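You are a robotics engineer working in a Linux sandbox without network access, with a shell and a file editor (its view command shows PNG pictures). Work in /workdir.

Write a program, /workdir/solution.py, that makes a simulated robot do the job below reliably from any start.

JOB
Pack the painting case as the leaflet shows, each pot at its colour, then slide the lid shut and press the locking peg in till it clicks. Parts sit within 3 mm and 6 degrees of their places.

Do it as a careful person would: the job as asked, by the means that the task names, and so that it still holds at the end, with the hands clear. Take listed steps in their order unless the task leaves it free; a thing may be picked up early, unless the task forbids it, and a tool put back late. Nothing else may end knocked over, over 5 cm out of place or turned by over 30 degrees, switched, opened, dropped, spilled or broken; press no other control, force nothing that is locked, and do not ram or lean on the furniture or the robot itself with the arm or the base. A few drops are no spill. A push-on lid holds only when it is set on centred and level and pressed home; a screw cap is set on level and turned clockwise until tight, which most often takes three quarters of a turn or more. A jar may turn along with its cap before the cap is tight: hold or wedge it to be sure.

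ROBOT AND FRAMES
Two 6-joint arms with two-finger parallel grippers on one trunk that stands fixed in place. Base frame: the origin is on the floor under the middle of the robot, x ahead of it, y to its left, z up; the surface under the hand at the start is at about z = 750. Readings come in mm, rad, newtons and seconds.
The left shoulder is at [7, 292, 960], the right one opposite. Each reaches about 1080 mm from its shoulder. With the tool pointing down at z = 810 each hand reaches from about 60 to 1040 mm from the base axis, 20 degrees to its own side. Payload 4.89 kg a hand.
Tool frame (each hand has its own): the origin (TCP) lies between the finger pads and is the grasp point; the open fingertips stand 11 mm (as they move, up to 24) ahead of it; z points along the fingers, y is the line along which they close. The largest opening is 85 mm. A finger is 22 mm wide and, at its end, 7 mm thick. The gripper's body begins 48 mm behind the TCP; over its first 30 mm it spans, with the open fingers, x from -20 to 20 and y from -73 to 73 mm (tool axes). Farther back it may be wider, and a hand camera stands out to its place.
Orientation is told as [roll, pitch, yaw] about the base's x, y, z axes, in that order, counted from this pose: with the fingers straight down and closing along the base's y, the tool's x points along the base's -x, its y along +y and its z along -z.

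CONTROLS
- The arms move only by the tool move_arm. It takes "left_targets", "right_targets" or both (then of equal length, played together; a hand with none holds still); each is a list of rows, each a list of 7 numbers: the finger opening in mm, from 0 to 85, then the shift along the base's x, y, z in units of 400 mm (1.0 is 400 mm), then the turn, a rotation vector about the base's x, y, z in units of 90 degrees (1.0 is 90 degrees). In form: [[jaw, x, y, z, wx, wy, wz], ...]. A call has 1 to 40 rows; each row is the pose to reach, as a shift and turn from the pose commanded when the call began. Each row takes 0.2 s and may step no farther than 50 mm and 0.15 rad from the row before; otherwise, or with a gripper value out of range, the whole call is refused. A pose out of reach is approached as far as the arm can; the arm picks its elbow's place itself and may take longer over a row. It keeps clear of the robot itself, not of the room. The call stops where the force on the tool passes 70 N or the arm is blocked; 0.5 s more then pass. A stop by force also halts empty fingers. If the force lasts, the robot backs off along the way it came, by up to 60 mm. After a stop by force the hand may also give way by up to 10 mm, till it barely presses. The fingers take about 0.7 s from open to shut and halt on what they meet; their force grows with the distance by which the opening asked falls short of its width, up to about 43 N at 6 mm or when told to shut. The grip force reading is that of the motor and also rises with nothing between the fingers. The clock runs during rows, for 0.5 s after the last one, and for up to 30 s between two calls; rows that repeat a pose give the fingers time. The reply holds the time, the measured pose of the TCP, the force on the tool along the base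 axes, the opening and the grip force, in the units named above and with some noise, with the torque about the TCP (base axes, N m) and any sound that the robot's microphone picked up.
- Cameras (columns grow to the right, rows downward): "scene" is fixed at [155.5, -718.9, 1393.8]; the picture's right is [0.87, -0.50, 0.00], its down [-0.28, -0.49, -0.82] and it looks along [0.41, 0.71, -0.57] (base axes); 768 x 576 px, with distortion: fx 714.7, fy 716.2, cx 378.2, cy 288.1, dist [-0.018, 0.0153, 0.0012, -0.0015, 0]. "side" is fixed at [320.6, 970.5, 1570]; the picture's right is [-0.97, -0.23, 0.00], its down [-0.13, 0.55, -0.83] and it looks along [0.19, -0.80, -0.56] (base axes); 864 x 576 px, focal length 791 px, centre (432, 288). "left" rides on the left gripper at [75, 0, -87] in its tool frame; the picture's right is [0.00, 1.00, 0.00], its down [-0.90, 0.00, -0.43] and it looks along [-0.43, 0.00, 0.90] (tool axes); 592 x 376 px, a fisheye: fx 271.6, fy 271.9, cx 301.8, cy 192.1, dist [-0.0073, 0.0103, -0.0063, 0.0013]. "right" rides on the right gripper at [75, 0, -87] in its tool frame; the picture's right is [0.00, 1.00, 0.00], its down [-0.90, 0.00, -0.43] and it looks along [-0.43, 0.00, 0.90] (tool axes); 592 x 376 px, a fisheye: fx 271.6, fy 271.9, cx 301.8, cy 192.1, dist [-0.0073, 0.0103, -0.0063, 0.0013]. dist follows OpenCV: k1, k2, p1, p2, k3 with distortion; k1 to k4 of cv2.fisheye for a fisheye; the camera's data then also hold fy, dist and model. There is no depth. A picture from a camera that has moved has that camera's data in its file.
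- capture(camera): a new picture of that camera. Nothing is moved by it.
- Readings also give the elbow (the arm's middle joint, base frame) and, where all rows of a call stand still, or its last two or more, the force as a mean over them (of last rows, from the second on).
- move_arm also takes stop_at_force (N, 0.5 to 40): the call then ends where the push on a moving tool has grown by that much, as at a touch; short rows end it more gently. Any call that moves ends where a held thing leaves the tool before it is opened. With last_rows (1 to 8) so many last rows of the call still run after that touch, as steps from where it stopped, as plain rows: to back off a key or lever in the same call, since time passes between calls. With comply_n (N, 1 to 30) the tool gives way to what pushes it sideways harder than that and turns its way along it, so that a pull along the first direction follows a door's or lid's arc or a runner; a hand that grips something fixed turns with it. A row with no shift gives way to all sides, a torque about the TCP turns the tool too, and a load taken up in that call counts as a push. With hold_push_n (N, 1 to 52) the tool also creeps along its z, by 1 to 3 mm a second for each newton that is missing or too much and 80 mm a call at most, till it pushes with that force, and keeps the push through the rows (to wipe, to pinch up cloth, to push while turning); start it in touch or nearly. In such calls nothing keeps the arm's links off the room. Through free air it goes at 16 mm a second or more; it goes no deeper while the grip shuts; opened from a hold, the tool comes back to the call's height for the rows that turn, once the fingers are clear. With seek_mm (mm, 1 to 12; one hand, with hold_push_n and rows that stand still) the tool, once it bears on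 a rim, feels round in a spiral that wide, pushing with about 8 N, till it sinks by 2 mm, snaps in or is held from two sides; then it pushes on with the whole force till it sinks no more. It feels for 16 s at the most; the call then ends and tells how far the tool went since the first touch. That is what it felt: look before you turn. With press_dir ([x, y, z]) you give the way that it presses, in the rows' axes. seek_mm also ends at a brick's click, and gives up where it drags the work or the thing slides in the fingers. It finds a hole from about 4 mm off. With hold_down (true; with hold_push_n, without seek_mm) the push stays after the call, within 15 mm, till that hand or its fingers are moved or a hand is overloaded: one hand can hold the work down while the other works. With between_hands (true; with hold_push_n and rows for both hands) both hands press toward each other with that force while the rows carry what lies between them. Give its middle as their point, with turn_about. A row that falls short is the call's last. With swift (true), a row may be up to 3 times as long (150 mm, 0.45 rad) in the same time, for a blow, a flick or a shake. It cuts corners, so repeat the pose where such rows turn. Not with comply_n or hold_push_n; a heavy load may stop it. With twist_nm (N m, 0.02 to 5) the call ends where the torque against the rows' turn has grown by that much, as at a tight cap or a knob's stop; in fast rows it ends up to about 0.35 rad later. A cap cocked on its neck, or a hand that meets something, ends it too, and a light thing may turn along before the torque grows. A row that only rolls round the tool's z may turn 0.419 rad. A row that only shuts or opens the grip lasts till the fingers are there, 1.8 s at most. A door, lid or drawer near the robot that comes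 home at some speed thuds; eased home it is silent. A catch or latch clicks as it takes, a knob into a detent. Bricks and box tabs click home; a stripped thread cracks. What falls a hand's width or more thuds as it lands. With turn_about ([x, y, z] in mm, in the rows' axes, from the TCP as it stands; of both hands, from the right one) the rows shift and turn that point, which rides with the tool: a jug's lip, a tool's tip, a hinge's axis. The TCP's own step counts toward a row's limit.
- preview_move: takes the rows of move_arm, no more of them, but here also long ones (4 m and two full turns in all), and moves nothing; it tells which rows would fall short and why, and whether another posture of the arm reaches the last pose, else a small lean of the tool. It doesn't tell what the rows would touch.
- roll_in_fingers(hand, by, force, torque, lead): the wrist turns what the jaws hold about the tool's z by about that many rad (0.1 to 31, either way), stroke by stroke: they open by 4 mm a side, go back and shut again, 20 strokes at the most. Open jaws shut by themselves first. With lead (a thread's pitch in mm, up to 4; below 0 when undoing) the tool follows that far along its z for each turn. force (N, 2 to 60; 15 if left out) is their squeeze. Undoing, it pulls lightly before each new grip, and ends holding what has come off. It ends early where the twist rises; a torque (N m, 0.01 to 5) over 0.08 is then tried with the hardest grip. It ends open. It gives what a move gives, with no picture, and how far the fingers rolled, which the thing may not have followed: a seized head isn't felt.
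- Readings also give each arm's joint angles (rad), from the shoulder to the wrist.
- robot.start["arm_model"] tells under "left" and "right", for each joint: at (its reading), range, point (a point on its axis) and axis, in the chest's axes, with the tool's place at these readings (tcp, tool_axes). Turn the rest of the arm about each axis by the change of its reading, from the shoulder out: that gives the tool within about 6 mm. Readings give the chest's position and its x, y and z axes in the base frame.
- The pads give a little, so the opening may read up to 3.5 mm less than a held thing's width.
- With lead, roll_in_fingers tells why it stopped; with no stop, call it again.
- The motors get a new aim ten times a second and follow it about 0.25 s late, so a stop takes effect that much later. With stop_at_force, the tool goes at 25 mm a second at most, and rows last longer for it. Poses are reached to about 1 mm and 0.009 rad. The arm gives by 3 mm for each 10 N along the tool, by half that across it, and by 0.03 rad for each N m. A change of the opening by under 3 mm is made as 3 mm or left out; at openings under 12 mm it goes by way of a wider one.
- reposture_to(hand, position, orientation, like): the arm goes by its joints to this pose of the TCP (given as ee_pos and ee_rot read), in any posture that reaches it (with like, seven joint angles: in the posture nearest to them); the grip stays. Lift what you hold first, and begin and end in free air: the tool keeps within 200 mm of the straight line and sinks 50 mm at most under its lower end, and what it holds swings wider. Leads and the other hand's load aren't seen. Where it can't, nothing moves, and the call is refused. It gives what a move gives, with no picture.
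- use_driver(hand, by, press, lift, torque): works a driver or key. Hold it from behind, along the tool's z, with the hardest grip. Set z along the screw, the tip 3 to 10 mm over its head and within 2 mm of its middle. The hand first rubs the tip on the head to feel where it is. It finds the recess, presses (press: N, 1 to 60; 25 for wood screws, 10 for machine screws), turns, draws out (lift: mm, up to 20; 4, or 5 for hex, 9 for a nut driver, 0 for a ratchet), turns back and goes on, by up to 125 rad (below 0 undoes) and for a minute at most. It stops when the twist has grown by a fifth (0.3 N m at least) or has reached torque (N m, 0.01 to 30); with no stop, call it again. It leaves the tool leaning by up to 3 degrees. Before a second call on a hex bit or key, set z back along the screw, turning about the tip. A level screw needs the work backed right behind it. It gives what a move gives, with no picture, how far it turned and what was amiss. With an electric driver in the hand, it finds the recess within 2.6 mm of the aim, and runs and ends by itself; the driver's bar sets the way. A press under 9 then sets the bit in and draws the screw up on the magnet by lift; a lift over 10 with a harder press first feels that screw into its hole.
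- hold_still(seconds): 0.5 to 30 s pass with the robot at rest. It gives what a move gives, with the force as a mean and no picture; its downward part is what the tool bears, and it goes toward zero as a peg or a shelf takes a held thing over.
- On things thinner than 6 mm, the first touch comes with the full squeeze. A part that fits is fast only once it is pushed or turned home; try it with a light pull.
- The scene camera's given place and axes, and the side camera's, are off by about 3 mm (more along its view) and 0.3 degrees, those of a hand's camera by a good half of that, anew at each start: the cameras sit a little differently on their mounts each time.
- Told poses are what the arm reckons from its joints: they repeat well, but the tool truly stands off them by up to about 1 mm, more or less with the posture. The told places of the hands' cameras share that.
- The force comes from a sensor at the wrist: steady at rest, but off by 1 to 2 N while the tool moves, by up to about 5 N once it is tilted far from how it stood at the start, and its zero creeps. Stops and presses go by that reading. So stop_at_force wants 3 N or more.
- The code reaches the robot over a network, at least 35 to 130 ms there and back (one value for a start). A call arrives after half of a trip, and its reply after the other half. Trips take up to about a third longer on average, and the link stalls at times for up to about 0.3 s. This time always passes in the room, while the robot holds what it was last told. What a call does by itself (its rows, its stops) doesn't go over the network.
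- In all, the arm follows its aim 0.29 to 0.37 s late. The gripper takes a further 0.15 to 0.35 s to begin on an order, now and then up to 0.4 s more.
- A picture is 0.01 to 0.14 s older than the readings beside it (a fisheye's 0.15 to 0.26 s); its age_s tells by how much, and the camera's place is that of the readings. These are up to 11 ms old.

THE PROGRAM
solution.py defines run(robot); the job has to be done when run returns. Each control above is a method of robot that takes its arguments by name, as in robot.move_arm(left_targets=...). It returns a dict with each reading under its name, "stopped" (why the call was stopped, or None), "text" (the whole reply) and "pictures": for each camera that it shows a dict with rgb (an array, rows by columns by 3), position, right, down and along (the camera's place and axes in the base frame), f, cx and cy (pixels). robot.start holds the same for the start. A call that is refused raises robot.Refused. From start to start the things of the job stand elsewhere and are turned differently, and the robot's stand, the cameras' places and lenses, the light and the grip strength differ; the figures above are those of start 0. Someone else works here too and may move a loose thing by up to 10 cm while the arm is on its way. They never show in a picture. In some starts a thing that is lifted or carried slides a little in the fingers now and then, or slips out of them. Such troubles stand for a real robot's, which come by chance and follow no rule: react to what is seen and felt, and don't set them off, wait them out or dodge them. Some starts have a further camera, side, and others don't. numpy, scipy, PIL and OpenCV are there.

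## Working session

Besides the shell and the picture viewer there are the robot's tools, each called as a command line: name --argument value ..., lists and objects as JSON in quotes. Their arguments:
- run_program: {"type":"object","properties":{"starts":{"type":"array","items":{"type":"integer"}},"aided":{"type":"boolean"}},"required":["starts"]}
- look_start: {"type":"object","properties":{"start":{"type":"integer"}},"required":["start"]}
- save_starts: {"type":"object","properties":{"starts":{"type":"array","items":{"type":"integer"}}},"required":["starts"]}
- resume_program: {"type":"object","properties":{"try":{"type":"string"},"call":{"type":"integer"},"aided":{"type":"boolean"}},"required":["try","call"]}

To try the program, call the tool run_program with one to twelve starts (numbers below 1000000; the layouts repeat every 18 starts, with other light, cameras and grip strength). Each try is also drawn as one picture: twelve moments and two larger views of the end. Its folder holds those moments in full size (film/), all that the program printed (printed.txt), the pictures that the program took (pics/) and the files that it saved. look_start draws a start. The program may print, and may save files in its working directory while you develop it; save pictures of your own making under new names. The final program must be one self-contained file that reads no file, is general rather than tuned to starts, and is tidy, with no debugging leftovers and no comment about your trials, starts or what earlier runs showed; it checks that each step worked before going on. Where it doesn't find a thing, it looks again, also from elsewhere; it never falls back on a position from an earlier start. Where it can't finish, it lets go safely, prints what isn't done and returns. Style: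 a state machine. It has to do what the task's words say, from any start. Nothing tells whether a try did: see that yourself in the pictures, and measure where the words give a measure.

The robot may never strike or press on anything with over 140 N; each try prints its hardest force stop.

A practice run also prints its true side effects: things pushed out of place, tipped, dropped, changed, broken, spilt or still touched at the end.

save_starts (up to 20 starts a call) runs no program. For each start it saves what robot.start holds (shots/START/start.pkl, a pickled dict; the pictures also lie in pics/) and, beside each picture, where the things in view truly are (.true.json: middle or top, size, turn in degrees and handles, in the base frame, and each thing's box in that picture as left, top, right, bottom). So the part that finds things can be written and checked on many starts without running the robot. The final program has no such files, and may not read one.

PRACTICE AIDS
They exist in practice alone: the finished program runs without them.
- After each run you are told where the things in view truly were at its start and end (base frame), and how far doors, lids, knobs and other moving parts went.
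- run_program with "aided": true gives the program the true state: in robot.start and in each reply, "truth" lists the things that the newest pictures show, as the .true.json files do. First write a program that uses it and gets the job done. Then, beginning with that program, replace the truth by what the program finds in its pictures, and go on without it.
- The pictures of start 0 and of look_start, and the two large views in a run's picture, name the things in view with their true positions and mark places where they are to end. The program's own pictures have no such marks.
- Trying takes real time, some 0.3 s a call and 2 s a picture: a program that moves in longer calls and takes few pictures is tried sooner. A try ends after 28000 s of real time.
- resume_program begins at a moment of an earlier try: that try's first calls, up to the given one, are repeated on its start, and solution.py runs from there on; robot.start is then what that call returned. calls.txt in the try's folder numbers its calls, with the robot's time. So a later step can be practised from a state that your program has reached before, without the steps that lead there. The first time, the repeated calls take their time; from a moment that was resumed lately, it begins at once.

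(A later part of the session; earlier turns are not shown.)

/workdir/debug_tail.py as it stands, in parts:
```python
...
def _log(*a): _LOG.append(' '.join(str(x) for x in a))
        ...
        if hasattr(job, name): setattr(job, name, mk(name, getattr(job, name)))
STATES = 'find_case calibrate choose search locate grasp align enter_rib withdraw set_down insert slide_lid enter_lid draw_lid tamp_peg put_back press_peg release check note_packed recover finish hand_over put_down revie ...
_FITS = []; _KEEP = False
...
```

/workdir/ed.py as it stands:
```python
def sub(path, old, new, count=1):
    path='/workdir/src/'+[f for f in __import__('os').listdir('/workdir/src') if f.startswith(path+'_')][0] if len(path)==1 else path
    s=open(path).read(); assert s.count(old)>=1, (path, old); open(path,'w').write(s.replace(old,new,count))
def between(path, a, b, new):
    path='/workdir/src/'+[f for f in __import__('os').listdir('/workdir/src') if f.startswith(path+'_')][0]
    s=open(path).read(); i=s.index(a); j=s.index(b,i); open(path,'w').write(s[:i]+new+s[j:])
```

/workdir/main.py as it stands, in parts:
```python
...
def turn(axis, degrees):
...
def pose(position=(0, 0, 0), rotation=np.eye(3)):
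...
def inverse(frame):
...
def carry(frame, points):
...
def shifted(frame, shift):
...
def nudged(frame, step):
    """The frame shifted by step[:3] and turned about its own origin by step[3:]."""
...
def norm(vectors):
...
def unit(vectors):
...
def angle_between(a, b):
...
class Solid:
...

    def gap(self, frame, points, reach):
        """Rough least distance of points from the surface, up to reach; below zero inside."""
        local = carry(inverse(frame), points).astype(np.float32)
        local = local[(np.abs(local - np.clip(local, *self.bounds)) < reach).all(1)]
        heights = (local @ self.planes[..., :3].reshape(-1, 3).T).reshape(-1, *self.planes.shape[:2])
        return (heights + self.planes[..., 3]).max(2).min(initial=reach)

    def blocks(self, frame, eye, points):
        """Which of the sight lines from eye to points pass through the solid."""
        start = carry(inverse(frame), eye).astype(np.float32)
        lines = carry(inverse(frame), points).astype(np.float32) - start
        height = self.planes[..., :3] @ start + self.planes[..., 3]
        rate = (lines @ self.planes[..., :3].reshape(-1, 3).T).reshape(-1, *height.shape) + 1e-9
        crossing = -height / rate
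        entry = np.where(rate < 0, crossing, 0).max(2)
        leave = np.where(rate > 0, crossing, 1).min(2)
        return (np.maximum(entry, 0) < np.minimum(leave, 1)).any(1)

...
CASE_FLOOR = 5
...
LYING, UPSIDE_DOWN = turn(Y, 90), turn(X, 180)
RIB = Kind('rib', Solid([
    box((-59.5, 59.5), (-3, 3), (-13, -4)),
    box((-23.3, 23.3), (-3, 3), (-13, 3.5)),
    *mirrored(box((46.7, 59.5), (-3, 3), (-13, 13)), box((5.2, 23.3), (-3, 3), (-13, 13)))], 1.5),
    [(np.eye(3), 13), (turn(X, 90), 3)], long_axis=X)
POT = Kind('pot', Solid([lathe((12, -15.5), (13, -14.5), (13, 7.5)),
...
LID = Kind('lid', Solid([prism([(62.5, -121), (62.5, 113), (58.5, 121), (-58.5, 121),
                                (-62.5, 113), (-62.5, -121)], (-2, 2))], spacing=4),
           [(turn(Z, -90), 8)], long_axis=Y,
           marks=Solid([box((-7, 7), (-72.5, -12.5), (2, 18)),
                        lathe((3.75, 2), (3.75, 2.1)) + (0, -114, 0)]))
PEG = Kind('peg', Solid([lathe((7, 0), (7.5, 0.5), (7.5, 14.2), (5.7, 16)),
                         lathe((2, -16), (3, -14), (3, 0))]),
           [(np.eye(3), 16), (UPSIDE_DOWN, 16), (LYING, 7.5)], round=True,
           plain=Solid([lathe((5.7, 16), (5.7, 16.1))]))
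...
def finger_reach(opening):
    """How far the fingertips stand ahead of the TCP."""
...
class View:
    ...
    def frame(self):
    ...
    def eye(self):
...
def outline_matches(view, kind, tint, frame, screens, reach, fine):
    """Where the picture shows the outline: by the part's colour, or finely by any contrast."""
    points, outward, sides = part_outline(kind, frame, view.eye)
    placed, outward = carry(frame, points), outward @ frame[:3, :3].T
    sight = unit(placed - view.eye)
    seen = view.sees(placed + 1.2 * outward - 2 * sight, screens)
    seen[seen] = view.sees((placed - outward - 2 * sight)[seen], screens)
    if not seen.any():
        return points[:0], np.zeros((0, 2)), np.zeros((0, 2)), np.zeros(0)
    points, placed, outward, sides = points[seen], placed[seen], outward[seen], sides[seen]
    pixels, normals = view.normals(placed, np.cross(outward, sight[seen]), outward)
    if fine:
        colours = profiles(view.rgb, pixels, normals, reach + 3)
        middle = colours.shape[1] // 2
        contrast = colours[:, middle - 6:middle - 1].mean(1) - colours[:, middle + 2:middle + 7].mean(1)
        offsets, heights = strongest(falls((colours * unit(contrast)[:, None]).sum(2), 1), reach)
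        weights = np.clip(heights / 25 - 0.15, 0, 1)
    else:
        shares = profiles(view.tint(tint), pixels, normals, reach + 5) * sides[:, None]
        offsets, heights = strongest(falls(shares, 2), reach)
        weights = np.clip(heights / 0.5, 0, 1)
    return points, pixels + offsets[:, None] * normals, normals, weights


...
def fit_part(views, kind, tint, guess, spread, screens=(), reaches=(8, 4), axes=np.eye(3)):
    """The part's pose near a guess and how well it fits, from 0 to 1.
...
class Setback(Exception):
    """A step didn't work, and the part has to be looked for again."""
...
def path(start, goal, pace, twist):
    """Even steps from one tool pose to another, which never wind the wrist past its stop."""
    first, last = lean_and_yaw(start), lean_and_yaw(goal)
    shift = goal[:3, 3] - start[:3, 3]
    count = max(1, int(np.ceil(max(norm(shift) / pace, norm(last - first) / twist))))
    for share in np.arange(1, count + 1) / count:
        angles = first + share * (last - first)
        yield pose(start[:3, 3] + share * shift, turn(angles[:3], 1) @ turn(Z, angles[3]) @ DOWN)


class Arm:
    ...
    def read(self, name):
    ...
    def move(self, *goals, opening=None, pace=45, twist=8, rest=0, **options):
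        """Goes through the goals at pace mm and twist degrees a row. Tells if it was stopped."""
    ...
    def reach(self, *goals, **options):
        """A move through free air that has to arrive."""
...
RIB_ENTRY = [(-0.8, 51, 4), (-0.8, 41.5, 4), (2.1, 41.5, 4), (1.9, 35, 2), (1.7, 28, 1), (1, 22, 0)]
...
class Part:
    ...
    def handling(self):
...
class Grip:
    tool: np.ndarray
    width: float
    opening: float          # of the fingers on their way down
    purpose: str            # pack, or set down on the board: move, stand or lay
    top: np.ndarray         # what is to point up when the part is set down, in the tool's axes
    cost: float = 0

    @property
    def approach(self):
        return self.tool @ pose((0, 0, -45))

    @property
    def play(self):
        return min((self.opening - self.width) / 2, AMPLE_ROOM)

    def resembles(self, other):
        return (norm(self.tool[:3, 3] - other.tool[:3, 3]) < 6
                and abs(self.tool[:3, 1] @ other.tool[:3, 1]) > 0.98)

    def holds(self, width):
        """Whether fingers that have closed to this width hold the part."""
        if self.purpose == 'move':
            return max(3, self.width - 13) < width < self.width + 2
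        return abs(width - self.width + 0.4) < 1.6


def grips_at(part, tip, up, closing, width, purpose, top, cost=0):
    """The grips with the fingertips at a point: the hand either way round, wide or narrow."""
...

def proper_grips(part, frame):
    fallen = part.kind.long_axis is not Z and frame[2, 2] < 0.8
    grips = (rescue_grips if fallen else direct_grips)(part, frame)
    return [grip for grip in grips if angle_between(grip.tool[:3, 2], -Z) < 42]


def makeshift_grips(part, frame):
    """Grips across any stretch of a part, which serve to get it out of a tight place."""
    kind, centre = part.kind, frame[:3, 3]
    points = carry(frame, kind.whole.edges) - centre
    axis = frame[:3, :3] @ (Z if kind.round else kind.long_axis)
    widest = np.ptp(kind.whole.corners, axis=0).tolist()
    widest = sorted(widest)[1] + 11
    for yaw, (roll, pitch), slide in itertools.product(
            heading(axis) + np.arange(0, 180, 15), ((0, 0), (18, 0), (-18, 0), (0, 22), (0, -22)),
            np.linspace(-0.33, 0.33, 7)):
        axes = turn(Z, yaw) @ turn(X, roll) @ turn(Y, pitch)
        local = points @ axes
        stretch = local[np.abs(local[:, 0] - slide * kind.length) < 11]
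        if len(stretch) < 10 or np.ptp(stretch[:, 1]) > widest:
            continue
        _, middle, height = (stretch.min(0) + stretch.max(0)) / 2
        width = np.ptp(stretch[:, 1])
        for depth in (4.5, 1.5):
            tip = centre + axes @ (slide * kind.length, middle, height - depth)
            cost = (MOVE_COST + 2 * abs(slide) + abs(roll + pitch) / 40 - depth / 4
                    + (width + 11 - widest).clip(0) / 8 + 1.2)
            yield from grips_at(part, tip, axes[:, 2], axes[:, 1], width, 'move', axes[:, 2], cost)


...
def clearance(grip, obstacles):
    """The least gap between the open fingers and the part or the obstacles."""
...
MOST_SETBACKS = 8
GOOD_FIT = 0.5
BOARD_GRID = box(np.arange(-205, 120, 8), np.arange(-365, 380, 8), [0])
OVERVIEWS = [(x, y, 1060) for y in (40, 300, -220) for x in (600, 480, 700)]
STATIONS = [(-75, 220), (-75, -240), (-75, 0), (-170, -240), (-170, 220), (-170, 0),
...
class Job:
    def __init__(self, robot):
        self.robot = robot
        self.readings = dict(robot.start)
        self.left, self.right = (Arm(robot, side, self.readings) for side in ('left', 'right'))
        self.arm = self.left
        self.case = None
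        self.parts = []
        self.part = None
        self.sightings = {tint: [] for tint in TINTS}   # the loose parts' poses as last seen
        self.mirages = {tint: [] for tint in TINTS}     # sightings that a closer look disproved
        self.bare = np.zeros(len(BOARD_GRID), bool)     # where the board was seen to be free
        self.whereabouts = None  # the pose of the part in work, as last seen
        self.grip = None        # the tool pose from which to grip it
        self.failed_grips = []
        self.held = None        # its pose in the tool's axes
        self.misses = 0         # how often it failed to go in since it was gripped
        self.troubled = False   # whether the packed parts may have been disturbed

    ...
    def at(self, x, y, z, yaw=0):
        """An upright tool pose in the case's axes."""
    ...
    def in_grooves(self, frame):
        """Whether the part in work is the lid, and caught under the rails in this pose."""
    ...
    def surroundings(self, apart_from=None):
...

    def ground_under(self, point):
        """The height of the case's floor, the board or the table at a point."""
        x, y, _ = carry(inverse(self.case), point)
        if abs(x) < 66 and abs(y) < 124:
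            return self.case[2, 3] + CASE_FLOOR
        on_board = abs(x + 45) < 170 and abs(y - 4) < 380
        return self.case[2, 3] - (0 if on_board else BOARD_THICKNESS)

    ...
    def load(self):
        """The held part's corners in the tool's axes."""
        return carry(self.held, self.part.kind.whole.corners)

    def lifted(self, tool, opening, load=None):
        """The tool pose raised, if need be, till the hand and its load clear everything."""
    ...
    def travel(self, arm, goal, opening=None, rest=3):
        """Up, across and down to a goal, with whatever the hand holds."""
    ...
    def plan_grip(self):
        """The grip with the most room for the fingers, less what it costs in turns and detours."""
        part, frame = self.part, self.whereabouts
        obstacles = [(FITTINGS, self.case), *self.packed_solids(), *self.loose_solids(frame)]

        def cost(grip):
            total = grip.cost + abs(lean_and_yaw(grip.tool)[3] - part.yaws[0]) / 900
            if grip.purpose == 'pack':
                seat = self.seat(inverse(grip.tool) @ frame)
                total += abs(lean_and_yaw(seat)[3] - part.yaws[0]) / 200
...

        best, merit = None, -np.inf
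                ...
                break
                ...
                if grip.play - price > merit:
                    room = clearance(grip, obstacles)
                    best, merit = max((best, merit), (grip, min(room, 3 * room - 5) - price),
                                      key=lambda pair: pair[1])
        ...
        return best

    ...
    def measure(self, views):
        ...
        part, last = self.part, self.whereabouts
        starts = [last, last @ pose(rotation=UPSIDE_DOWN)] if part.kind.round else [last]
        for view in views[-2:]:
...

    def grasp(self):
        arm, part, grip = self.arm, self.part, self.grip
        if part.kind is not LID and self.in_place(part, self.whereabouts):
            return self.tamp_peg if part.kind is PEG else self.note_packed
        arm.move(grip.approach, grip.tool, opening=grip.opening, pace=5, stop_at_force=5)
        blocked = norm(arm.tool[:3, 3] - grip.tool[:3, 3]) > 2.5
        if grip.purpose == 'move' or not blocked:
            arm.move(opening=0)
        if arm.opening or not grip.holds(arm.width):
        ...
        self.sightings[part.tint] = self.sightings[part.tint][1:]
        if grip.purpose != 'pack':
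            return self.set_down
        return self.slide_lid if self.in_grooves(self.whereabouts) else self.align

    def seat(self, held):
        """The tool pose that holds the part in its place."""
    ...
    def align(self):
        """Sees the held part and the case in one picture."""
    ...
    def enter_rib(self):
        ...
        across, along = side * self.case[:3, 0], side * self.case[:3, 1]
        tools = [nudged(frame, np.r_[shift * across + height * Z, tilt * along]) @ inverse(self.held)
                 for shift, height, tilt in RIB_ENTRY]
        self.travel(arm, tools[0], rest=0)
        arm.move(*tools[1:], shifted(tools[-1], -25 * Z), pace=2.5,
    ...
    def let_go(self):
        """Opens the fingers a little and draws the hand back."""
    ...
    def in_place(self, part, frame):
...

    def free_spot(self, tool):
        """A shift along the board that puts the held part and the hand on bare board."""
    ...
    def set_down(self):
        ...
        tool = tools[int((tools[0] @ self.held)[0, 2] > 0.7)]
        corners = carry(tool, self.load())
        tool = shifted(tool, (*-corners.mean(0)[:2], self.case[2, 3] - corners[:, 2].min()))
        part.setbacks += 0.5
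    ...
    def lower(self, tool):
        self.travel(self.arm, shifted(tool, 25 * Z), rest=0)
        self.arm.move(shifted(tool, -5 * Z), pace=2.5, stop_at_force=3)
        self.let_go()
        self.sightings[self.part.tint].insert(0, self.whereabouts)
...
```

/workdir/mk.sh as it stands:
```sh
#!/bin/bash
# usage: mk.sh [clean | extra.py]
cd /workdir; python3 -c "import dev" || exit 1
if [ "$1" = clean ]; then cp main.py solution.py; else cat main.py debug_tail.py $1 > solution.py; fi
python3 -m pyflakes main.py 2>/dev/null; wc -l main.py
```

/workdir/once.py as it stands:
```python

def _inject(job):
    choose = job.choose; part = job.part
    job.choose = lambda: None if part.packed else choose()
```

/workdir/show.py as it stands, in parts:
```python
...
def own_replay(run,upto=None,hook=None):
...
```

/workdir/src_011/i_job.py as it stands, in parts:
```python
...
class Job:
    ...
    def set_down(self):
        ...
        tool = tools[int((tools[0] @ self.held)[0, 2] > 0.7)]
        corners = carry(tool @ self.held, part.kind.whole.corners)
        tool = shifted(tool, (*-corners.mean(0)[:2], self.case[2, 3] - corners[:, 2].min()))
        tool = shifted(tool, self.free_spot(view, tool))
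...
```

```bash
cd /workdir && cp -r src src_024 && cat > e.py <<'E'
from ed import *
# A: row limit
sub('g', """    count = max(1, int(np.ceil(max(norm(shift) / pace, norm(last - first) / twist))))
""", """    swing = norm((last - first)[:3]) + abs(last[3] - first[3])
    count = max(1, int(np.ceil(max(norm(shift) / pace, swing / twist))))
""")
# B: ribs on their teeth
sub('b', "[(np.eye(3), 13), (turn(X, 90), 3)], long_axis=X)", "[(np.eye(3), 13), (UPSIDE_DOWN, 13), (turn(X, 90), 3)], long_axis=X)")
sub('i', "starts = [last, last @ pose(rotation=UPSIDE_DOWN)] if part.kind.round else [last]",
         "starts = [last] if part.kind is LID else [last, last @ pose(rotation=UPSIDE_DOWN)]")
sub('h', """def proper_grips(part, frame):
    fallen = part.kind.long_axis is not Z and frame[2, 2] < 0.8
    grips = (rescue_grips if fallen else direct_grips)(part, frame)
    return [grip for grip in grips if angle_between(grip.tool[:3, 2], -Z) < 42]
""", """def toppling_grips(part, frame):
    \"\"\"Grips on a rib that stands on its teeth. It is set down aslant, so that it falls flat.\"\"\"
    up, closing = -frame[:3, 2], frame[:3, 1]
    return grips_at(part, frame[:3, 3] + 2 * up, up, closing, part.handling.width, 'lay',
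                    unit(up + 0.6 * closing))


def proper_grips(part, frame):
    if part.kind.long_axis is Z or frame[2, 2] > 0.8:
        family = direct_grips
    else:
        family = toppling_grips if part.kind is RIB and frame[2, 2] < -0.8 else rescue_grips
    return [grip for grip in family(part, frame) if angle_between(grip.tool[:3, 2], -Z) < 42]
""")
sub('h', """    widest = np.ptp(kind.whole.corners, axis=0).tolist()
    widest = sorted(widest)[1] + 11
""", """    girth = np.median(np.ptp(kind.whole.corners, axis=0))
""")
sub('h', "np.ptp(stretch[:, 1]) > widest:", "np.ptp(stretch[:, 1]) > girth + 11:")
sub('h', """                    + (width + 11 - widest).clip(0) / 8 + 1.2)""", """                    + max(0, width - girth) / 8 + 1.2)""")
sub('h', """    cost: float = 0

    @property
    def approach""", """    cost: float = 0
    room: float = 0         # the least gap between the open fingers and anything else

    @property
    def approach""")
sub('i', """                    room = clearance(grip, obstacles)
""", """                    room = grip.room = clearance(grip, obstacles)
""")
# C, D: lifting out of the case
sub('i', """    def ground_under(self, point):
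        \"\"\"The height of the case's floor, the board or the table at a point.\"\"\"
        x, y, _ = carry(inverse(self.case), point)
        if abs(x) < 66 and abs(y) < 124:
            return self.case[2, 3] + CASE_FLOOR
        on_board""", """    def over_case(self, point):
        x, y, _ = carry(inverse(self.case), point)
        return abs(x) < 66 and abs(y) < 124

    def ground_under(self, point):
        \"\"\"The height of the case's floor, the board or the table at a point.\"\"\"
        if self.over_case(point):
            return self.case[2, 3] + CASE_FLOOR
        x, y, _ = carry(inverse(self.case), point)
        on_board""")
sub('i', """        x, y, _ = carry(inverse(self.case), point)
        if abs(x) < 66 and abs(y) < 124:
            return self.case[2, 3] + (43 if""", """        if self.over_case(point):
            return self.case[2, 3] + (43 if""")
sub('i', """        \"\"\"The held part's corners in the tool's axes.\"\"\"
        return carry(self.held, self.part.kind.whole.corners)
""", """        \"\"\"How far the held part reaches, in the tool's axes. In a makeshift grip it may swing.\"\"\"
        corners = carry(self.held, self.part.kind.whole.corners)
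        if self.grip.purpose == 'move':
            return np.vstack([corners, norm(corners).max() * Z])
        return corners
""")
sub('i', """        arm, part, grip = self.arm, self.part, self.grip
        if part.kind is not LID and self.in_place(part, self.whereabouts):
            return self.tamp_peg if part.kind is PEG else self.note_packed
        arm.move(grip.approach""", """        arm, part, grip = self.arm, self.part, self.grip
        if part.kind is not LID and self.in_place(part, self.whereabouts):
            return self.tamp_peg if part.kind is PEG else self.note_packed
        if self.cornered():
            return self.drag
        self.tare = arm.read('force')[2]
        arm.move(grip.approach""")
sub('i', """        if grip.purpose != 'pack':
            return self.set_down
        return self.slide_lid if self.in_grooves(self.whereabouts) else self.align
""", """        return self.slide_lid if self.in_grooves(self.whereabouts) else self.lift

    def lift(self):
        \"\"\"A part that lay in the case is raised bit by bit, to feel that the case stays behind.\"\"\"
        arm = self.arm
        if self.part.kind is not LID and self.over_case(self.whereabouts[:3, 3]):
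            top = self.lifted(arm.aim, arm.width, self.load())
            for step in path(arm.aim, top, 12, 1):
                arm.reach(step, pace=4, rest=2)
                if self.tare - arm.read('force')[2] > HEAVIEST_PART:
                    self.failed_grips.append(self.grip)
                    arm.move(self.grip.tool, pace=2.5, stop_at_force=10)
                    self.let_go()
                    raise Setback('it is caught in the case')
        return self.align if self.grip.purpose == 'pack' else self.set_down
""")
sub('i', "GOOD_FIT = 0.5\n", "GOOD_FIT = 0.5\nHEAVIEST_PART = 1.8         # less than the case weighs\n")
sub('i', """        self.held = None        # its pose in the tool's axes
""", """        self.tare = 0           # what the hand bears without it
        self.held = None        # its pose in the tool's axes
""")
sub('i', """        corners = carry(tool, self.load())
        tool = shifted""", """        corners = carry(tool @ self.held, part.kind.whole.corners)
        tool = shifted""")
sub('i', """        self.travel(self.arm, shifted(tool, 25 * Z), rest=0)
        self.arm.move(shifted(tool, -5 * Z), pace=2.5, stop_at_force=3)
""", """        self.travel(self.arm, self.lifted(tool, self.arm.width, self.load()), rest=0)
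        self.arm.move(shifted(tool, -5 * Z), pace=2.5, stop_at_force=4)
""")
# E: dragging
sub('i', """    def free_spot(self, tool):""", """    def cornered(self):
        \"\"\"Whether the part lies so near to a side wall of the case that no grip has room.\"\"\"
        point = self.whereabouts[:3, 3]
        return (self.over_case(point) and abs(carry(inverse(self.case), point)[0]) > 22
                and self.grip.room < 0.7 + 0.7 * len(self.failed_grips))

    def drag(self):
        \"\"\"Draws the part towards the middle of the case, under the tips of the shut fingers.\"\"\"
        arm = self.arm
        x, y, z = carry(inverse(self.case), self.whereabouts[:3, 3])
        centre = self.at(np.clip(x, -46, 46), np.clip(y, -97, 105), z + finger_reach(0))
        inward = -np.sign(x) * self.case[:3, 0]
        self.travel(arm, self.lifted(centre, 0), opening=0, rest=0)
        arm.move(centre, pace=2.5, stop_at_force=4)
        arm.move(shifted(arm.aim, -1.2 * Z), rest=2)
        arm.move(shifted(arm.aim, 34 * inward), pace=2.5, stop_at_force=8)
        self.whereabouts = shifted(self.whereabouts, 22 * inward)
        self.sightings[self.part.tint][0] = self.whereabouts
        self.part.setbacks += 1
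        self.failed_grips = []
        return self.search

    def free_spot(self, tool):""")
sub('f', """        contrast = colours[:, middle - 6:middle - 1].mean(1) - colours[:, middle + 2:middle + 7].mean(1)
""", """        contrast = (colours[:, middle - 6:middle - 1] - colours[:, middle + 2:middle + 7]).mean(1)
""")
sub('a', """        heights = (local @ self.planes[..., :3].reshape(-1, 3).T).reshape(-1, *self.planes.shape[:2])
        return (heights + self.planes[..., 3]).max(2).min(initial=reach)
""", """        return (self.along_normals(local) + self.planes[..., 3]).max(2).min(initial=reach)
""")
sub('a', """    def gap(self, frame""", """    def along_normals(self, vectors):
        \"\"\"The components of vectors along the normal of each face of each piece.\"\"\"
        return (vectors @ self.planes[..., :3].reshape(-1, 3).T).reshape(-1, *self.planes.shape[:2])

    def gap(self, frame""")
sub('a', "rate = (lines @ self.planes[..., :3].reshape(-1, 3).T).reshape(-1, *height.shape) + 1e-9", "rate = self.along_normals(lines) + 1e-9")
sub('i', """        tools = [nudged(frame, np.r_[shift * across + height * Z, tilt * along]) @ inverse(self.held)
                 for shift, height, tilt in RIB_ENTRY]
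""", """        tools = [nudged(frame, np.r_[shift * across + height * Z, tilt * along])
                 @ inverse(self.held) for shift, height, tilt in RIB_ENTRY]
""")
E
python3 e.py && sed -i "s/hand_over put_down review/review lift drag/" debug_tail.py && ./mk.sh && awk 'length>100{print FILENAME": "FNR}' main.py; cat replay.py | head -50
```

```text
1777 main.py
"""offline replay of a recorded run (as long as the calls have the same kind)"""
import sys,pickle,types,numpy as np
import dev
from dev import *
class End(BaseException): pass
class Fake:
    class Refused(Exception): pass
    def __init__(s,run,upto=None):
        s.start,s.calls=pickle.load(open(f'/workdir/runs/{run}/rec.pkl','rb')); s.i=0; s.upto=upto or len(s.calls)
    def __getattr__(s,name):
        def g(**kw):
            if s.i>=s.upto: raise End()
            n,k,r=s.calls[s.i]
            if n!=name or set(k)!=set(kw): print('diverged at',s.i+1,name,n); raise End()
            s.i+=1
            if isinstance(r,str): raise s.Refused(r)
            return r
        return g
def replay(run,upto=None,extra=''):
    g={'__name__':'sol'}; m=types.ModuleType('sol'); sys.modules['sol']=m
    exec(open('/workdir/main.py').read()+open('/workdir/debug_tail.py').read()+extra,m.__dict__)
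    holder={}
    m._prepare=lambda job: holder.update(job=job)
    try: m.run(Fake(run,upto),save=False)
    except End: pass
    return m,holder['job']
def views_of(run,mounts=None):
    """all captures of a run as (call number, View, truth)"""
    start,calls=pickle.load(open(f'/workdir/runs/{run}/rec.pkl','rb')); rd=dict(start); out=[]
    arms={s:Arm(None,s,rd) for s in('left','right')}
    if mounts:
        for s in arms: arms[s].mount=mounts[s]
    for i,(n,k,r) in enumerate(calls):
        if isinstance(r,str): continue
        if n=='capture':
            if k['camera'] in arms: out.append((i+1,k['camera'],arms[k['camera']].view(r['pictures'][k['camera']]),r.get('truth')))
        else: rd.update(r)
    return out
```

```bash
cd /workdir && cat > t18.py <<'E'
from show import *
for run,upto in [('024_start56',68)]+[(f'016_start{s}',45) for s in range(37,45)]:
    def hook(m,job):
        meas=job.measure
        def w(views):
            last=job.whereabouts; meas(views)
            if job.part.kind is m.RIB and abs(job.whereabouts[2,2])>0.8:
                f=job.whereabouts; sp=(20,20,6,2,2,15) if len(views)==1 else (20,20,20,10,10,15)
                q=[m.fit_part(views,m.RIB,'brown',g,sp,job.surroundings(f))[1] for g in (f,f@m.pose(rotation=m.UPSIDE_DOWN))]
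                out.append(f'{len(job.robot.calls)}:{len(views)}v {q[0]:.2f}/{q[1]:.2f}')
        job.measure=w
    out=[]; own_replay(run,upto,hook); print(run,*out,sep='  ',flush=True)
E
python3 t18.py
```

```text
024_start56  24:1v 0.81/0.67  26:2v 0.80/0.77  40:1v 0.80/0.68  42:2v 0.81/0.78  63:1v 0.73/0.88  65:2v 0.77/0.89
016_start37  24:1v 0.82/0.66  26:2v 0.79/0.74  40:1v 0.81/0.68  42:2v 0.81/0.78
016_start38  24:1v 0.82/0.68  26:2v 0.78/0.75  40:1v 0.80/0.70  42:2v 0.81/0.79
016_start39  24:1v 0.81/0.66  26:2v 0.77/0.74  40:1v 0.79/0.67  42:2v 0.78/0.76
016_start40  24:1v 0.81/0.67  26:2v 0.78/0.74  40:1v 0.80/0.67  42:2v 0.79/0.77
016_start41  24:1v 0.81/0.66  26:2v 0.77/0.75
016_start42  24:1v 0.81/0.67  26:2v 0.77/0.72  40:1v 0.80/0.68  42:2v 0.80/0.78
016_start43  24:1v 0.83/0.68  26:2v 0.80/0.75  40:1v 0.82/0.67  42:2v 0.79/0.75
016_start44  24:1v 0.84/0.67  26:2v 0.81/0.76  40:1v 0.83/0.70  42:2v 0.81/0.78
```

```bash
cd /workdir && python3 mkresume.py "024_start52:recover:candle" "024_start53:search:peg" "024_start54:recover:yellow" "024_start56:recover:rib:1" && ./mk.sh "resume.py once.py"
```

```text
024_start52 call 186
024_start53 call 224
024_start54 call 95
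024_start56 call 58
1777 main.py
```

resume_program --try "024_start54" --call 95

```text
start 54: the program ran to its end; ended at 229 s after 31 calls; force stops 0; side effects: none; picture: runs/025_start54/film.png
truly, at the start (base frame, mm): notched rib middle [680.0, 125.0, 772.0], turned -90.0 degrees; notched rib middle [680.0, 175.0, 772.0], turned -90.0 degrees; blank candle middle [497.0, 179.0, 778.0], turned 0.0 degrees; blank candle middle [549.0, 179.0, 778.0], turned 0.0 degrees; kit brush middle [736.0, -314.0, 777.0], turned -180.0 degrees; red paint pot middle [556.0, -358.0, 774.0], turned 57.0 degrees; green paint pot middle [607.0, -299.0, 774.0], turned 102.0 degrees; blue paint pot middle [657.0, -366.0, 774.0], turned 55.0 degrees; yellow paint pot middle [568.0, -241.0, 774.0], turned -89.0 degrees; sliding lid middle [520.0, -83.0, 777.0], turned -90.0 degrees; locking peg middle [485.0, -259.0, 775.0], turned 177.0 degrees; painting case middle [665.0, -69.0, 783.0], turned -90.0 degrees; case kit board middle [620.0, -65.0, 764.0], turned -90.0 degrees
truly, at the end (base frame, mm): notched rib middle [664.0, -137.0, 777.0], turned -90.0 degrees; notched rib middle [664.0, -72.0, 777.0], turned -90.0 degrees; blank candle middle [497.0, 179.0, 778.0], turned 0.0 degrees; blank candle middle [549.0, 179.0, 778.0], turned 0.0 degrees; kit brush middle [736.0, -314.0, 777.0], turned -180.0 degrees; red paint pot middle [688.0, 26.0, 779.0], turned 57.0 degrees; green paint pot middle [607.0, -299.0, 774.0], turned 102.0 degrees; blue paint pot middle [640.0, 27.0, 779.0], turned 55.0 degrees; yellow paint pot middle [640.0, -8.0, 779.0], turned -96.0 degrees; sliding lid middle [520.0, -83.0, 777.0], turned -90.0 degrees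; locking peg middle [485.0, -259.0, 775.0], turned 177.0 degrees; painting case middle [664.0, -69.0, 783.0], turned -90.0 degrees; case kit board middle [620.0, -65.0, 764.0], turned -90.0 degrees; case leaflet middle [945.0, -114.0, 883.0], turned -99.0 degrees; tea towel middle [871.0, 550.0, 753.0], its own corners [[985.0, 717.0, 751.0], [981.0, 716.0, 753.0], [982.0, 709.0, 754.0], [982.0, 704.0, 756.0]], 26% lying open
calls 31 cpu 11
```

resume_program --try "024_start56" --call 58

```text
start 56: the program ran to its end; ended at 248 s after 62 calls; force stops 0; side effects: none; picture: runs/026_start56/film.png
truly, at the start (base frame, mm): notched rib middle [580.0, 125.0, 772.0], turned -90.0 degrees; notched rib middle [580.0, 175.0, 772.0], turned -90.0 degrees; blank candle middle [397.0, 179.0, 778.0], turned 0.0 degrees; blank candle middle [449.0, 179.0, 778.0], turned 0.0 degrees; kit brush middle [636.0, -314.0, 777.0], turned -180.0 degrees; red paint pot middle [546.0, -410.0, 774.0], turned 34.0 degrees; green paint pot middle [597.0, -257.0, 774.0], turned 46.0 degrees; blue paint pot middle [585.0, -334.0, 774.0], turned -12.0 degrees; yellow paint pot middle [533.0, -291.0, 774.0], turned 77.0 degrees; sliding lid middle [420.0, -83.0, 777.0], turned -90.0 degrees; locking peg middle [454.0, -316.0, 775.0], turned 39.0 degrees; painting case middle [565.0, -69.0, 783.0], turned -90.0 degrees; case kit board middle [520.0, -65.0, 764.0], turned -90.0 degrees; case leaflet middle [849.0, -52.0, 883.0], turned -80.0 degrees
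truly, at the end (base frame, mm): notched rib middle [565.0, -137.0, 777.0], turned -90.0 degrees; notched rib middle [564.0, -71.0, 777.0], turned -90.0 degrees; blank candle middle [397.0, 179.0, 778.0], turned 0.0 degrees; blank candle middle [449.0, 179.0, 778.0], turned 0.0 degrees; kit brush middle [636.0, -314.0, 777.0], turned -180.0 degrees; red paint pot middle [546.0, -410.0, 774.0], turned 34.0 degrees; green paint pot middle [597.0, -257.0, 774.0], turned 46.0 degrees; blue paint pot middle [585.0, -334.0, 774.0], turned -12.0 degrees; yellow paint pot middle [533.0, -291.0, 774.0], turned 77.0 degrees; sliding lid middle [420.0, -83.0, 777.0], turned -90.0 degrees; locking peg middle [454.0, -316.0, 775.0], turned 39.0 degrees; painting case middle [565.0, -69.0, 783.0], turned -90.0 degrees; case kit board middle [520.0, -65.0, 764.0], turned -90.0 degrees; case leaflet middle [849.0, -52.0, 883.0], turned -80.0 degrees
calls 62 cpu 7
```

resume_program --try "024_start52" --call 186

```text
start 52: the program ran to its end; ended at 422 s after 42 calls; force stops 0; side effects: none; picture: runs/027_start52/film.png
truly, at the start (base frame, mm): notched rib middle [630.0, 75.0, 772.0], turned -90.0 degrees; notched rib middle [630.0, 125.0, 772.0], turned -90.0 degrees; blank candle middle [447.0, 129.0, 778.0], turned 0.0 degrees; blank candle middle [499.0, 129.0, 778.0], turned 0.0 degrees; kit brush middle [685.0, -364.0, 777.0], turned 180.0 degrees; red paint pot middle [491.0, -416.0, 774.0], turned 13.0 degrees; green paint pot middle [598.0, -323.0, 774.0], turned 134.0 degrees; blue paint pot middle [587.0, -451.0, 774.0], turned 89.0 degrees; yellow paint pot middle [502.0, -265.0, 774.0], turned 26.0 degrees; sliding lid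 middle [455.0, -90.0, 777.0], turned 90.0 degrees; locking peg middle [451.0, -284.0, 775.0], turned -147.0 degrees; painting case middle [615.0, -119.0, 783.0], turned -90.0 degrees; case kit board middle [570.0, -115.0, 764.0], turned -90.0 degrees
truly, at the end (base frame, mm): notched rib middle [616.0, -121.0, 777.0], turned -90.0 degrees; notched rib middle [616.0, -187.0, 777.0], turned -90.0 degrees; blank candle middle [580.0, -156.0, 784.0], turned 180.0 degrees; blank candle middle [651.0, -158.0, 784.0], turned 0.0 degrees; kit brush middle [685.0, -364.0, 777.0], turned 180.0 degrees; red paint pot middle [639.0, -23.0, 779.0], turned 12.0 degrees; green paint pot middle [640.0, -56.0, 779.0], turned 134.0 degrees; blue paint pot middle [592.0, -23.0, 779.0], turned 88.0 degrees; yellow paint pot middle [592.0, -56.0, 779.0], turned 23.0 degrees; sliding lid middle [455.0, -90.0, 777.0], turned 90.0 degrees; locking peg middle [451.0, -284.0, 775.0], turned -147.0 degrees; painting case middle [615.0, -119.0, 783.0], turned -90.0 degrees; case kit board middle [570.0, -115.0, 764.0], turned -90.0 degrees; case leaflet middle [880.0, -147.0, 883.0], turned -94.0 degrees
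calls 42 cpu 4
```

resume_program --try "024_start53" --call 224

```text
start 53: the program ran to its end; ended at 423 s after 20 calls; force stops 0; side effects: none; picture: runs/028_start53/film.png
truly, at the start (base frame, mm): notched rib middle [630.0, 175.0, 772.0], turned -90.0 degrees; notched rib middle [630.0, 225.0, 772.0], turned -90.0 degrees; blank candle middle [447.0, 229.0, 778.0], turned 0.0 degrees; blank candle middle [499.0, 229.0, 778.0], turned 0.0 degrees; kit brush middle [685.0, -264.0, 777.0], turned 180.0 degrees; red paint pot middle [528.0, -340.0, 774.0], turned -108.0 degrees; green paint pot middle [623.0, -175.0, 774.0], turned 51.0 degrees; blue paint pot middle [650.0, -361.0, 774.0], turned 174.0 degrees; yellow paint pot middle [570.0, -225.0, 774.0], turned 137.0 degrees; sliding lid middle [470.0, -33.0, 777.0], turned -90.0 degrees; locking peg middle [503.0, -241.0, 775.0], turned 79.0 degrees; painting case middle [615.0, -19.0, 783.0], turned -90.0 degrees; case kit board middle [570.0, -15.0, 764.0], turned -90.0 degrees; case leaflet middle [863.0, -96.0, 883.0], turned -91.0 degrees
truly, at the end (base frame, mm): notched rib middle [615.0, -85.0, 777.0], turned -90.0 degrees; notched rib middle [615.0, -19.0, 777.0], turned -90.0 degrees; blank candle middle [580.0, -55.0, 784.0], turned -180.0 degrees; blank candle middle [650.0, -55.0, 784.0], turned 0.0 degrees; kit brush middle [615.0, -53.0, 785.0], turned -180.0 degrees; red paint pot middle [639.0, 80.0, 779.0], turned -108.0 degrees; green paint pot middle [639.0, 46.0, 779.0], turned 52.0 degrees; blue paint pot middle [590.0, 80.0, 779.0], turned 166.0 degrees; yellow paint pot middle [590.0, 45.0, 779.0], turned 138.0 degrees; sliding lid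 middle [614.0, -20.0, 808.0], turned -90.0 degrees; locking peg middle [615.0, -133.0, 802.0], turned 89.0 degrees; painting case middle [614.0, -17.0, 783.0], turned -90.0 degrees; case kit board middle [570.0, -13.0, 764.0], turned -90.0 degrees; case leaflet middle [863.0, -96.0, 883.0], turned -91.0 degrees; tea towel middle [822.0, 600.0, 753.0], its own corners [[936.0, 767.0, 751.0], [931.0, 765.0, 753.0], [932.0, 758.0, 754.0], [932.0, 754.0, 756.0]], 26% lying open
calls 20 cpu 1
```

```bash
cd /workdir && ./lg.sh 025_start54 0 20 | grep -v "best \|fit "; echo; ./lg.sh 026_start56 0 62 q | grep -v "best [^b]\|best brass\|fit \|case "; echo; ./lg.sh 027_start52 6 30 | grep -v "best \|fit "
```

```text
> recover yellow pot
 #1 166.3 r1 p[-23.6 -41.0 100.3] r[0.1 -0.1 90.1] F[0.1, 0.0, -0.1] w42.0
 #2 170.1 r16 p[-23.3 -41.4 214.5] r[0.1 0.1 0.1] F[-0.1, 0.3, -0.1] w85.2
 #3 capture right
> search yellow pot
> locate yellow pot
 #4 176.4 r11 p[-83.4 -50.4 132.3] r[-1.3 0.6 49.9] F[0.1, 0.5, 0.6] w85.2
 #5 capture right
 #6 182.6 r13 p[-40.4 -87.5 93.8] r[-0.9 0.2 120.0] F[0.2, 0.5, -0.1] w34.0
 #7 capture right
> grasp yellow pot
> drag yellow pot
 #8 190.0 r17 p[-39.9 -87.5 79.7] r[-0.1 -0.2 0.4] F[0.3, 0.7, 0.9] w0.0
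 #9 192.9 r15 p[-39.0 -87.3 59.1] r[-0.1 -0.1 -0.1] F[0.2, 0.4, 1.4] w0.0 sf4 STOP12 the force on
 #10 194.1 r3 p[-39.0 -87.3 59.1] r[-0.1 -0.1 0.] F[0.0, 0.0, 3.5] w0.0
 #11 197.5 r14 p[-5.7 -88.0 59.1] r[-0.1 0. 0.] F[-1.4, 0.2, 4.2] w0.0 sf8
> search yellow pot
> locate yellow pot
 #12 198.6 r1 p[-6.3 -88.3 78.8] r[-0.1 -0.1 0.] F[0.0, 0.2, -0.3] w0.0
 #13 202.4 r16 p[38.6 -88.6 127.2] r[1.8 -0.5 90.3] F[-0.5, 0.0, 0.0] w84.8
 #14 capture right
 #15 204.6 r6 p[-5.2 -91.0 95.3] r[0.5 -1.8 90.3] F[0.3, 0.4, 0.9] w41.6
 #16 capture right
> grasp yellow pot
 #17 208.2 r11 p[-5.8 -89.1 48.9] r[0.9 -4.1 90.3] F[-0.1, 0.7, 0.5] w41.6 sf5
 #18 210.0 r1 p[-5.8 -89.1 49.2] r[0.9 -4.1 90.3] F[0.0, 0.7, 1.0] w27.6
> lift yellow pot
 #19 211.7 r5 p[-6.0 -89.0 59.6] r[0.9 -4.1 90.3] F[-0.6, 0.2, -0.6] w27.6
 #20 213.3 r5 p[-5.7 -89.2 70.1] r[0.9 -4.1 90.3] F[-0.3, 0.1, -0.5] w27.6

> recover rib
 best brown 1 4 0.95 [17.15 225.22 9.59] z[0.02 -0.01 1.] x[1. -0.02 -0.02]
> search rib
> locate rib
 best brown 1 6 0.73 [15.88 225.88 11.94] z[-0.01 0.02 1.] x[-1. 0.02 -0.01]
 best brown 2 10 0.91 [15.63 225.52 13.13] z[-0.01 0. -1.] x[1. -0.02 -0.01]
> grasp rib
> lift rib
> set_down rib
 #14 140.5 l25 p[-1.0 328.7 34.1] r[-31.1 0.1 99.8] F[1.7, -0.1, 1.0] w6.1 sf4 STOP25
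> search rib
> locate rib
 best brown 1 5 0.85 [3.07 326.49 3.81] z[0.98 0.18 -0.02] x[-0.18 0.98 0.02]
 best brown 2 6 0.81 [3.16 326.66 3.52] z[0.99 0.17 -0.02] x[-0.17 0.99 0.01]
> grasp rib
> lift rib
> set_down rib
 #29 178.8 l40 p[-5.4 330.8 23.0] r[0.1 -0.1 99.9] F[0.8, 0.0, 0.9] w25.9 sf4 STOP40
> search rib
> locate rib
 best brown 1 5 0.89 [-1.43 328.4 2.86] z[-0.99 -0.17 0.01] x[0.17 -0.99 0.]
 best brown 2 6 0.88 [-1.61 328.36 3.1] z[-0.99 -0.17 0.01] x[0.17 -0.99 0.]
> grasp rib
> lift rib
> set_down rib
 #43 211.1 l25 p[-7.4 322.6 22.7] r[0.5 60.2 100.5] F[0.8, -1.0, 0.7] w47.2 sf4 STOP25
> search rib
> locate rib
 best brown 1 6 0.89 [0.37 300.35 10.42] z[-0.01 -0. 1.] x[0.99 0.17 0.01]
 best brown 2 10 0.88 [0.07 299.83 12.04] z[-0. -0. 1.] x[0.99 0.17 0.]
> grasp rib
> lift rib
> align rib
> enter_rib rib
> release rib
> check rib
> note_packed rib

 #6 352.8 l23 p[-12.0 -28.1 83.7] r[17.9 -0.2 97.9] F[-0.3, -0.8, -1.5] w28.5
 #7 capture left
> grasp candle
 #8 356.6 l10 p[-26.2 -30.3 41.2] r[17.9 -0.2 99.5] F[-0.6, -1.2, -1.1] w28.5 sf5
 #9 358.1 l1 p[-26.2 -30.3 41.1] r[17.9 -0.1 99.5] F[-0.7, -1.1, -1.2] w22.0
> lift candle
 #10 359.8 l5 p[-25.9 -30.3 52.9] r[17.9 -0.1 99.5] F[0.9, -1.1, -1.8] w22.0
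 #11 361.5 l5 p[-26.0 -30.3 65.0] r[17.9 -0.1 99.6] F[-0.4, -1.4, -2.7] w22.0
 #12 363.2 l5 p[-25.9 -30.5 76.3] r[17.9 -0.1 99.6] F[-0.3, -1.4, -2.1] w22.0
 #13 364.9 l5 p[-25.9 -30.4 88.2] r[17.9 -0.1 99.6] F[-0.2, -1.1, -2.3] w22.0
 #14 366.6 l5 p[-26.0 -30.4 99.8] r[17.9 -0.1 99.6] F[-0.5, -1.6, -2.5] w22.0
 #15 368.4 l5 p[-25.7 -30.5 111.7] r[17.9 -0.1 99.6] F[-0.2, -1.2, -2.3] w22.0
 #16 370.1 l5 p[-26.1 -30.3 123.5] r[17.8 -0.0 99.6] F[-0.7, -1.4, -2.6] w22.0
 #17 371.8 l5 p[-26.1 -30.4 135.4] r[17.9 -0.1 99.5] F[-0.2, -1.3, -2.5] w22.0
 #18 373.5 l5 p[-26.1 -30.4 147.3] r[17.9 -0.1 99.5] F[-0.4, -1.8, -2.1] w22.0
> set_down candle
 #19 378.0 l19 p[-79.5 230.9 151.8] r[0.2 -0.1 -0.1] F[0.0, -0.5, -0.4] w22.0
 #20 capture left
 #21 381.7 l14 p[-16.1 319.2 152.4] r[-0.2 -0.4 99.9] F[-0.1, -1.1, -0.8] w21.5
 #22 390.4 l40 p[-15.7 319.4 54.0] r[0.0 0. 99.9] F[-0.2, -0.1, 0.0] w21.5 sf4
 #23 393.8 l12 p[-16.1 319.1 26.5] r[0.1 -0.2 99.9] F[0.2, -0.6, 1.0] w21.5 sf4 STOP12
 #24 395.1 l1 p[-16.1 319.1 26.5] r[0.1 -0.2 99.9] F[0.3, -0.6, 0.3] w30.0
 #25 396.5 l3 p[-15.7 319.4 61.5] r[0. -0.2 99.9] F[-0.2, -0.3, -0.6] w30.0
> search candle
> locate candle
 #26 397.4 l1 p[-15.9 319.6 77.5] r[0.1 -0.2 99.9] F[0.2, -0.4, -0.7] w30.0
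 #27 399.3 l6 p[-75.1 337.3 113.1] r[-0.1 -5.9 101.8] F[0.6, -0.6, -0.2] w85.2
 #28 capture left
 #29 401.5 l6 p[-21.7 357.2 77.6] r[-0.1 0.5 99.2] F[-0.3, -0.6, -0.1] w36.0
 #30 capture left
> grasp candle
```

```bash
cd /workdir && cat > e.py <<'E'
from ed import *
sub('i', "HEAVIEST_PART = 1.8         # less than the case weighs", "HEAVIEST_PART = 2.4         # less than the case weighs")
E
python3 e.py; cat > drop.py <<'E'

DROP_P = dict(rib=.3, pot=.25, candle=.4, brush=.6, lid=.5, peg=.6)
def _prepare(job):
    rng = np.random.default_rng(int(np.asarray(job.robot.start['pictures']['left']['rgb'], int).sum()))
    done = set(); align = job.align
    def w():
        part, arm = job.part, job.arm
        if part not in done and (done.add(part) or rng.random() < DROP_P[part.kind.name]):
            load = job.load(); seat = job.seat(job.held)
            spot = shifted(seat, job.case[:3, :2] @ part.handling.inspect)
            a, b, c = (job.lifted(t, arm.width, load) for t in (arm.tool, spot, seat))
            legs = [[*path(arm.aim, a, 12, 8)], [*path(a, b, 25, 8)]]
            if part.kind is not LID:
                legs += [[b] * 2, [*path(b, c, 25, 8)], [*path(c, shifted(seat, (part.handling.depth + 4 if part.kind is not RIB else 45) * Z), 10, 8)]]
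            steps = sum(legs, []); k = int(rng.integers(1, len(steps)))
            n = len(legs[0]); arm.move(steps[min(k, n - 1)], pace=12)
            if k >= n: arm.move(*steps[n:k + 1], pace=26, twist=8.2)
            arm.gripped_width = None
            arm.move(steps[min(k + 2, len(steps) - 1)], opening=arm.width + 10, pace=25); arm.move(opening=0)
            _log('!! INJECTED', part.name, k, len(steps)); job.troubled = True; return job.recover
        return align()
    job.align = w
E
./mk.sh drop.py; cat st.py
```

```text
1777 main.py
"""statistics of a batch"""
import sys,glob,re,numpy as np
np.set_printoptions(precision=1,suppress=True,linewidth=170)
for d in sorted(sum([glob.glob(f'/workdir/runs/{a}*') for a in sys.argv[1:]],[])):
    try: L=open(d+'/log.txt').read().split('\n')
    except: continue
    out=[];part=None;probes={};odd=[];state=''
    for i,l in enumerate(L):
        if l.startswith('> '):
            w=l.split(); state=w[1]; part=' '.join(w[2:4]).replace(' truth','').split(' [')[0]
        m=re.search(r'#(\d+).*TRUEHELD \[(.*?)\] tilt (\d+) est \[(.*?)\]',l)
        if m:
            t,e=(np.array(m.group(k).split(),float) for k in (2,4)); dd=t-e; tilt=int(m.group(3))
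            if 'lid' in part: dd[2]+=8
            if np.abs(dd).max()>2.8 or min(tilt,abs(tilt-90))>2: odd.append(f'#{m.group(1)} {part} {dd} tilt{tilt}')
        if state=='insert' and 'stop_at_force' in l: probes[part]=probes.get(part,0)+1
        if state in('withdraw','tamp_peg','draw_lid','set_down','put_back') and l.startswith('> '): out.append(state+':'+part)
    print(d.split('/')[-1],'probes',{k:v for k,v in probes.items() if v>1+(k=='candle')},out or '','ODD',odd)
```

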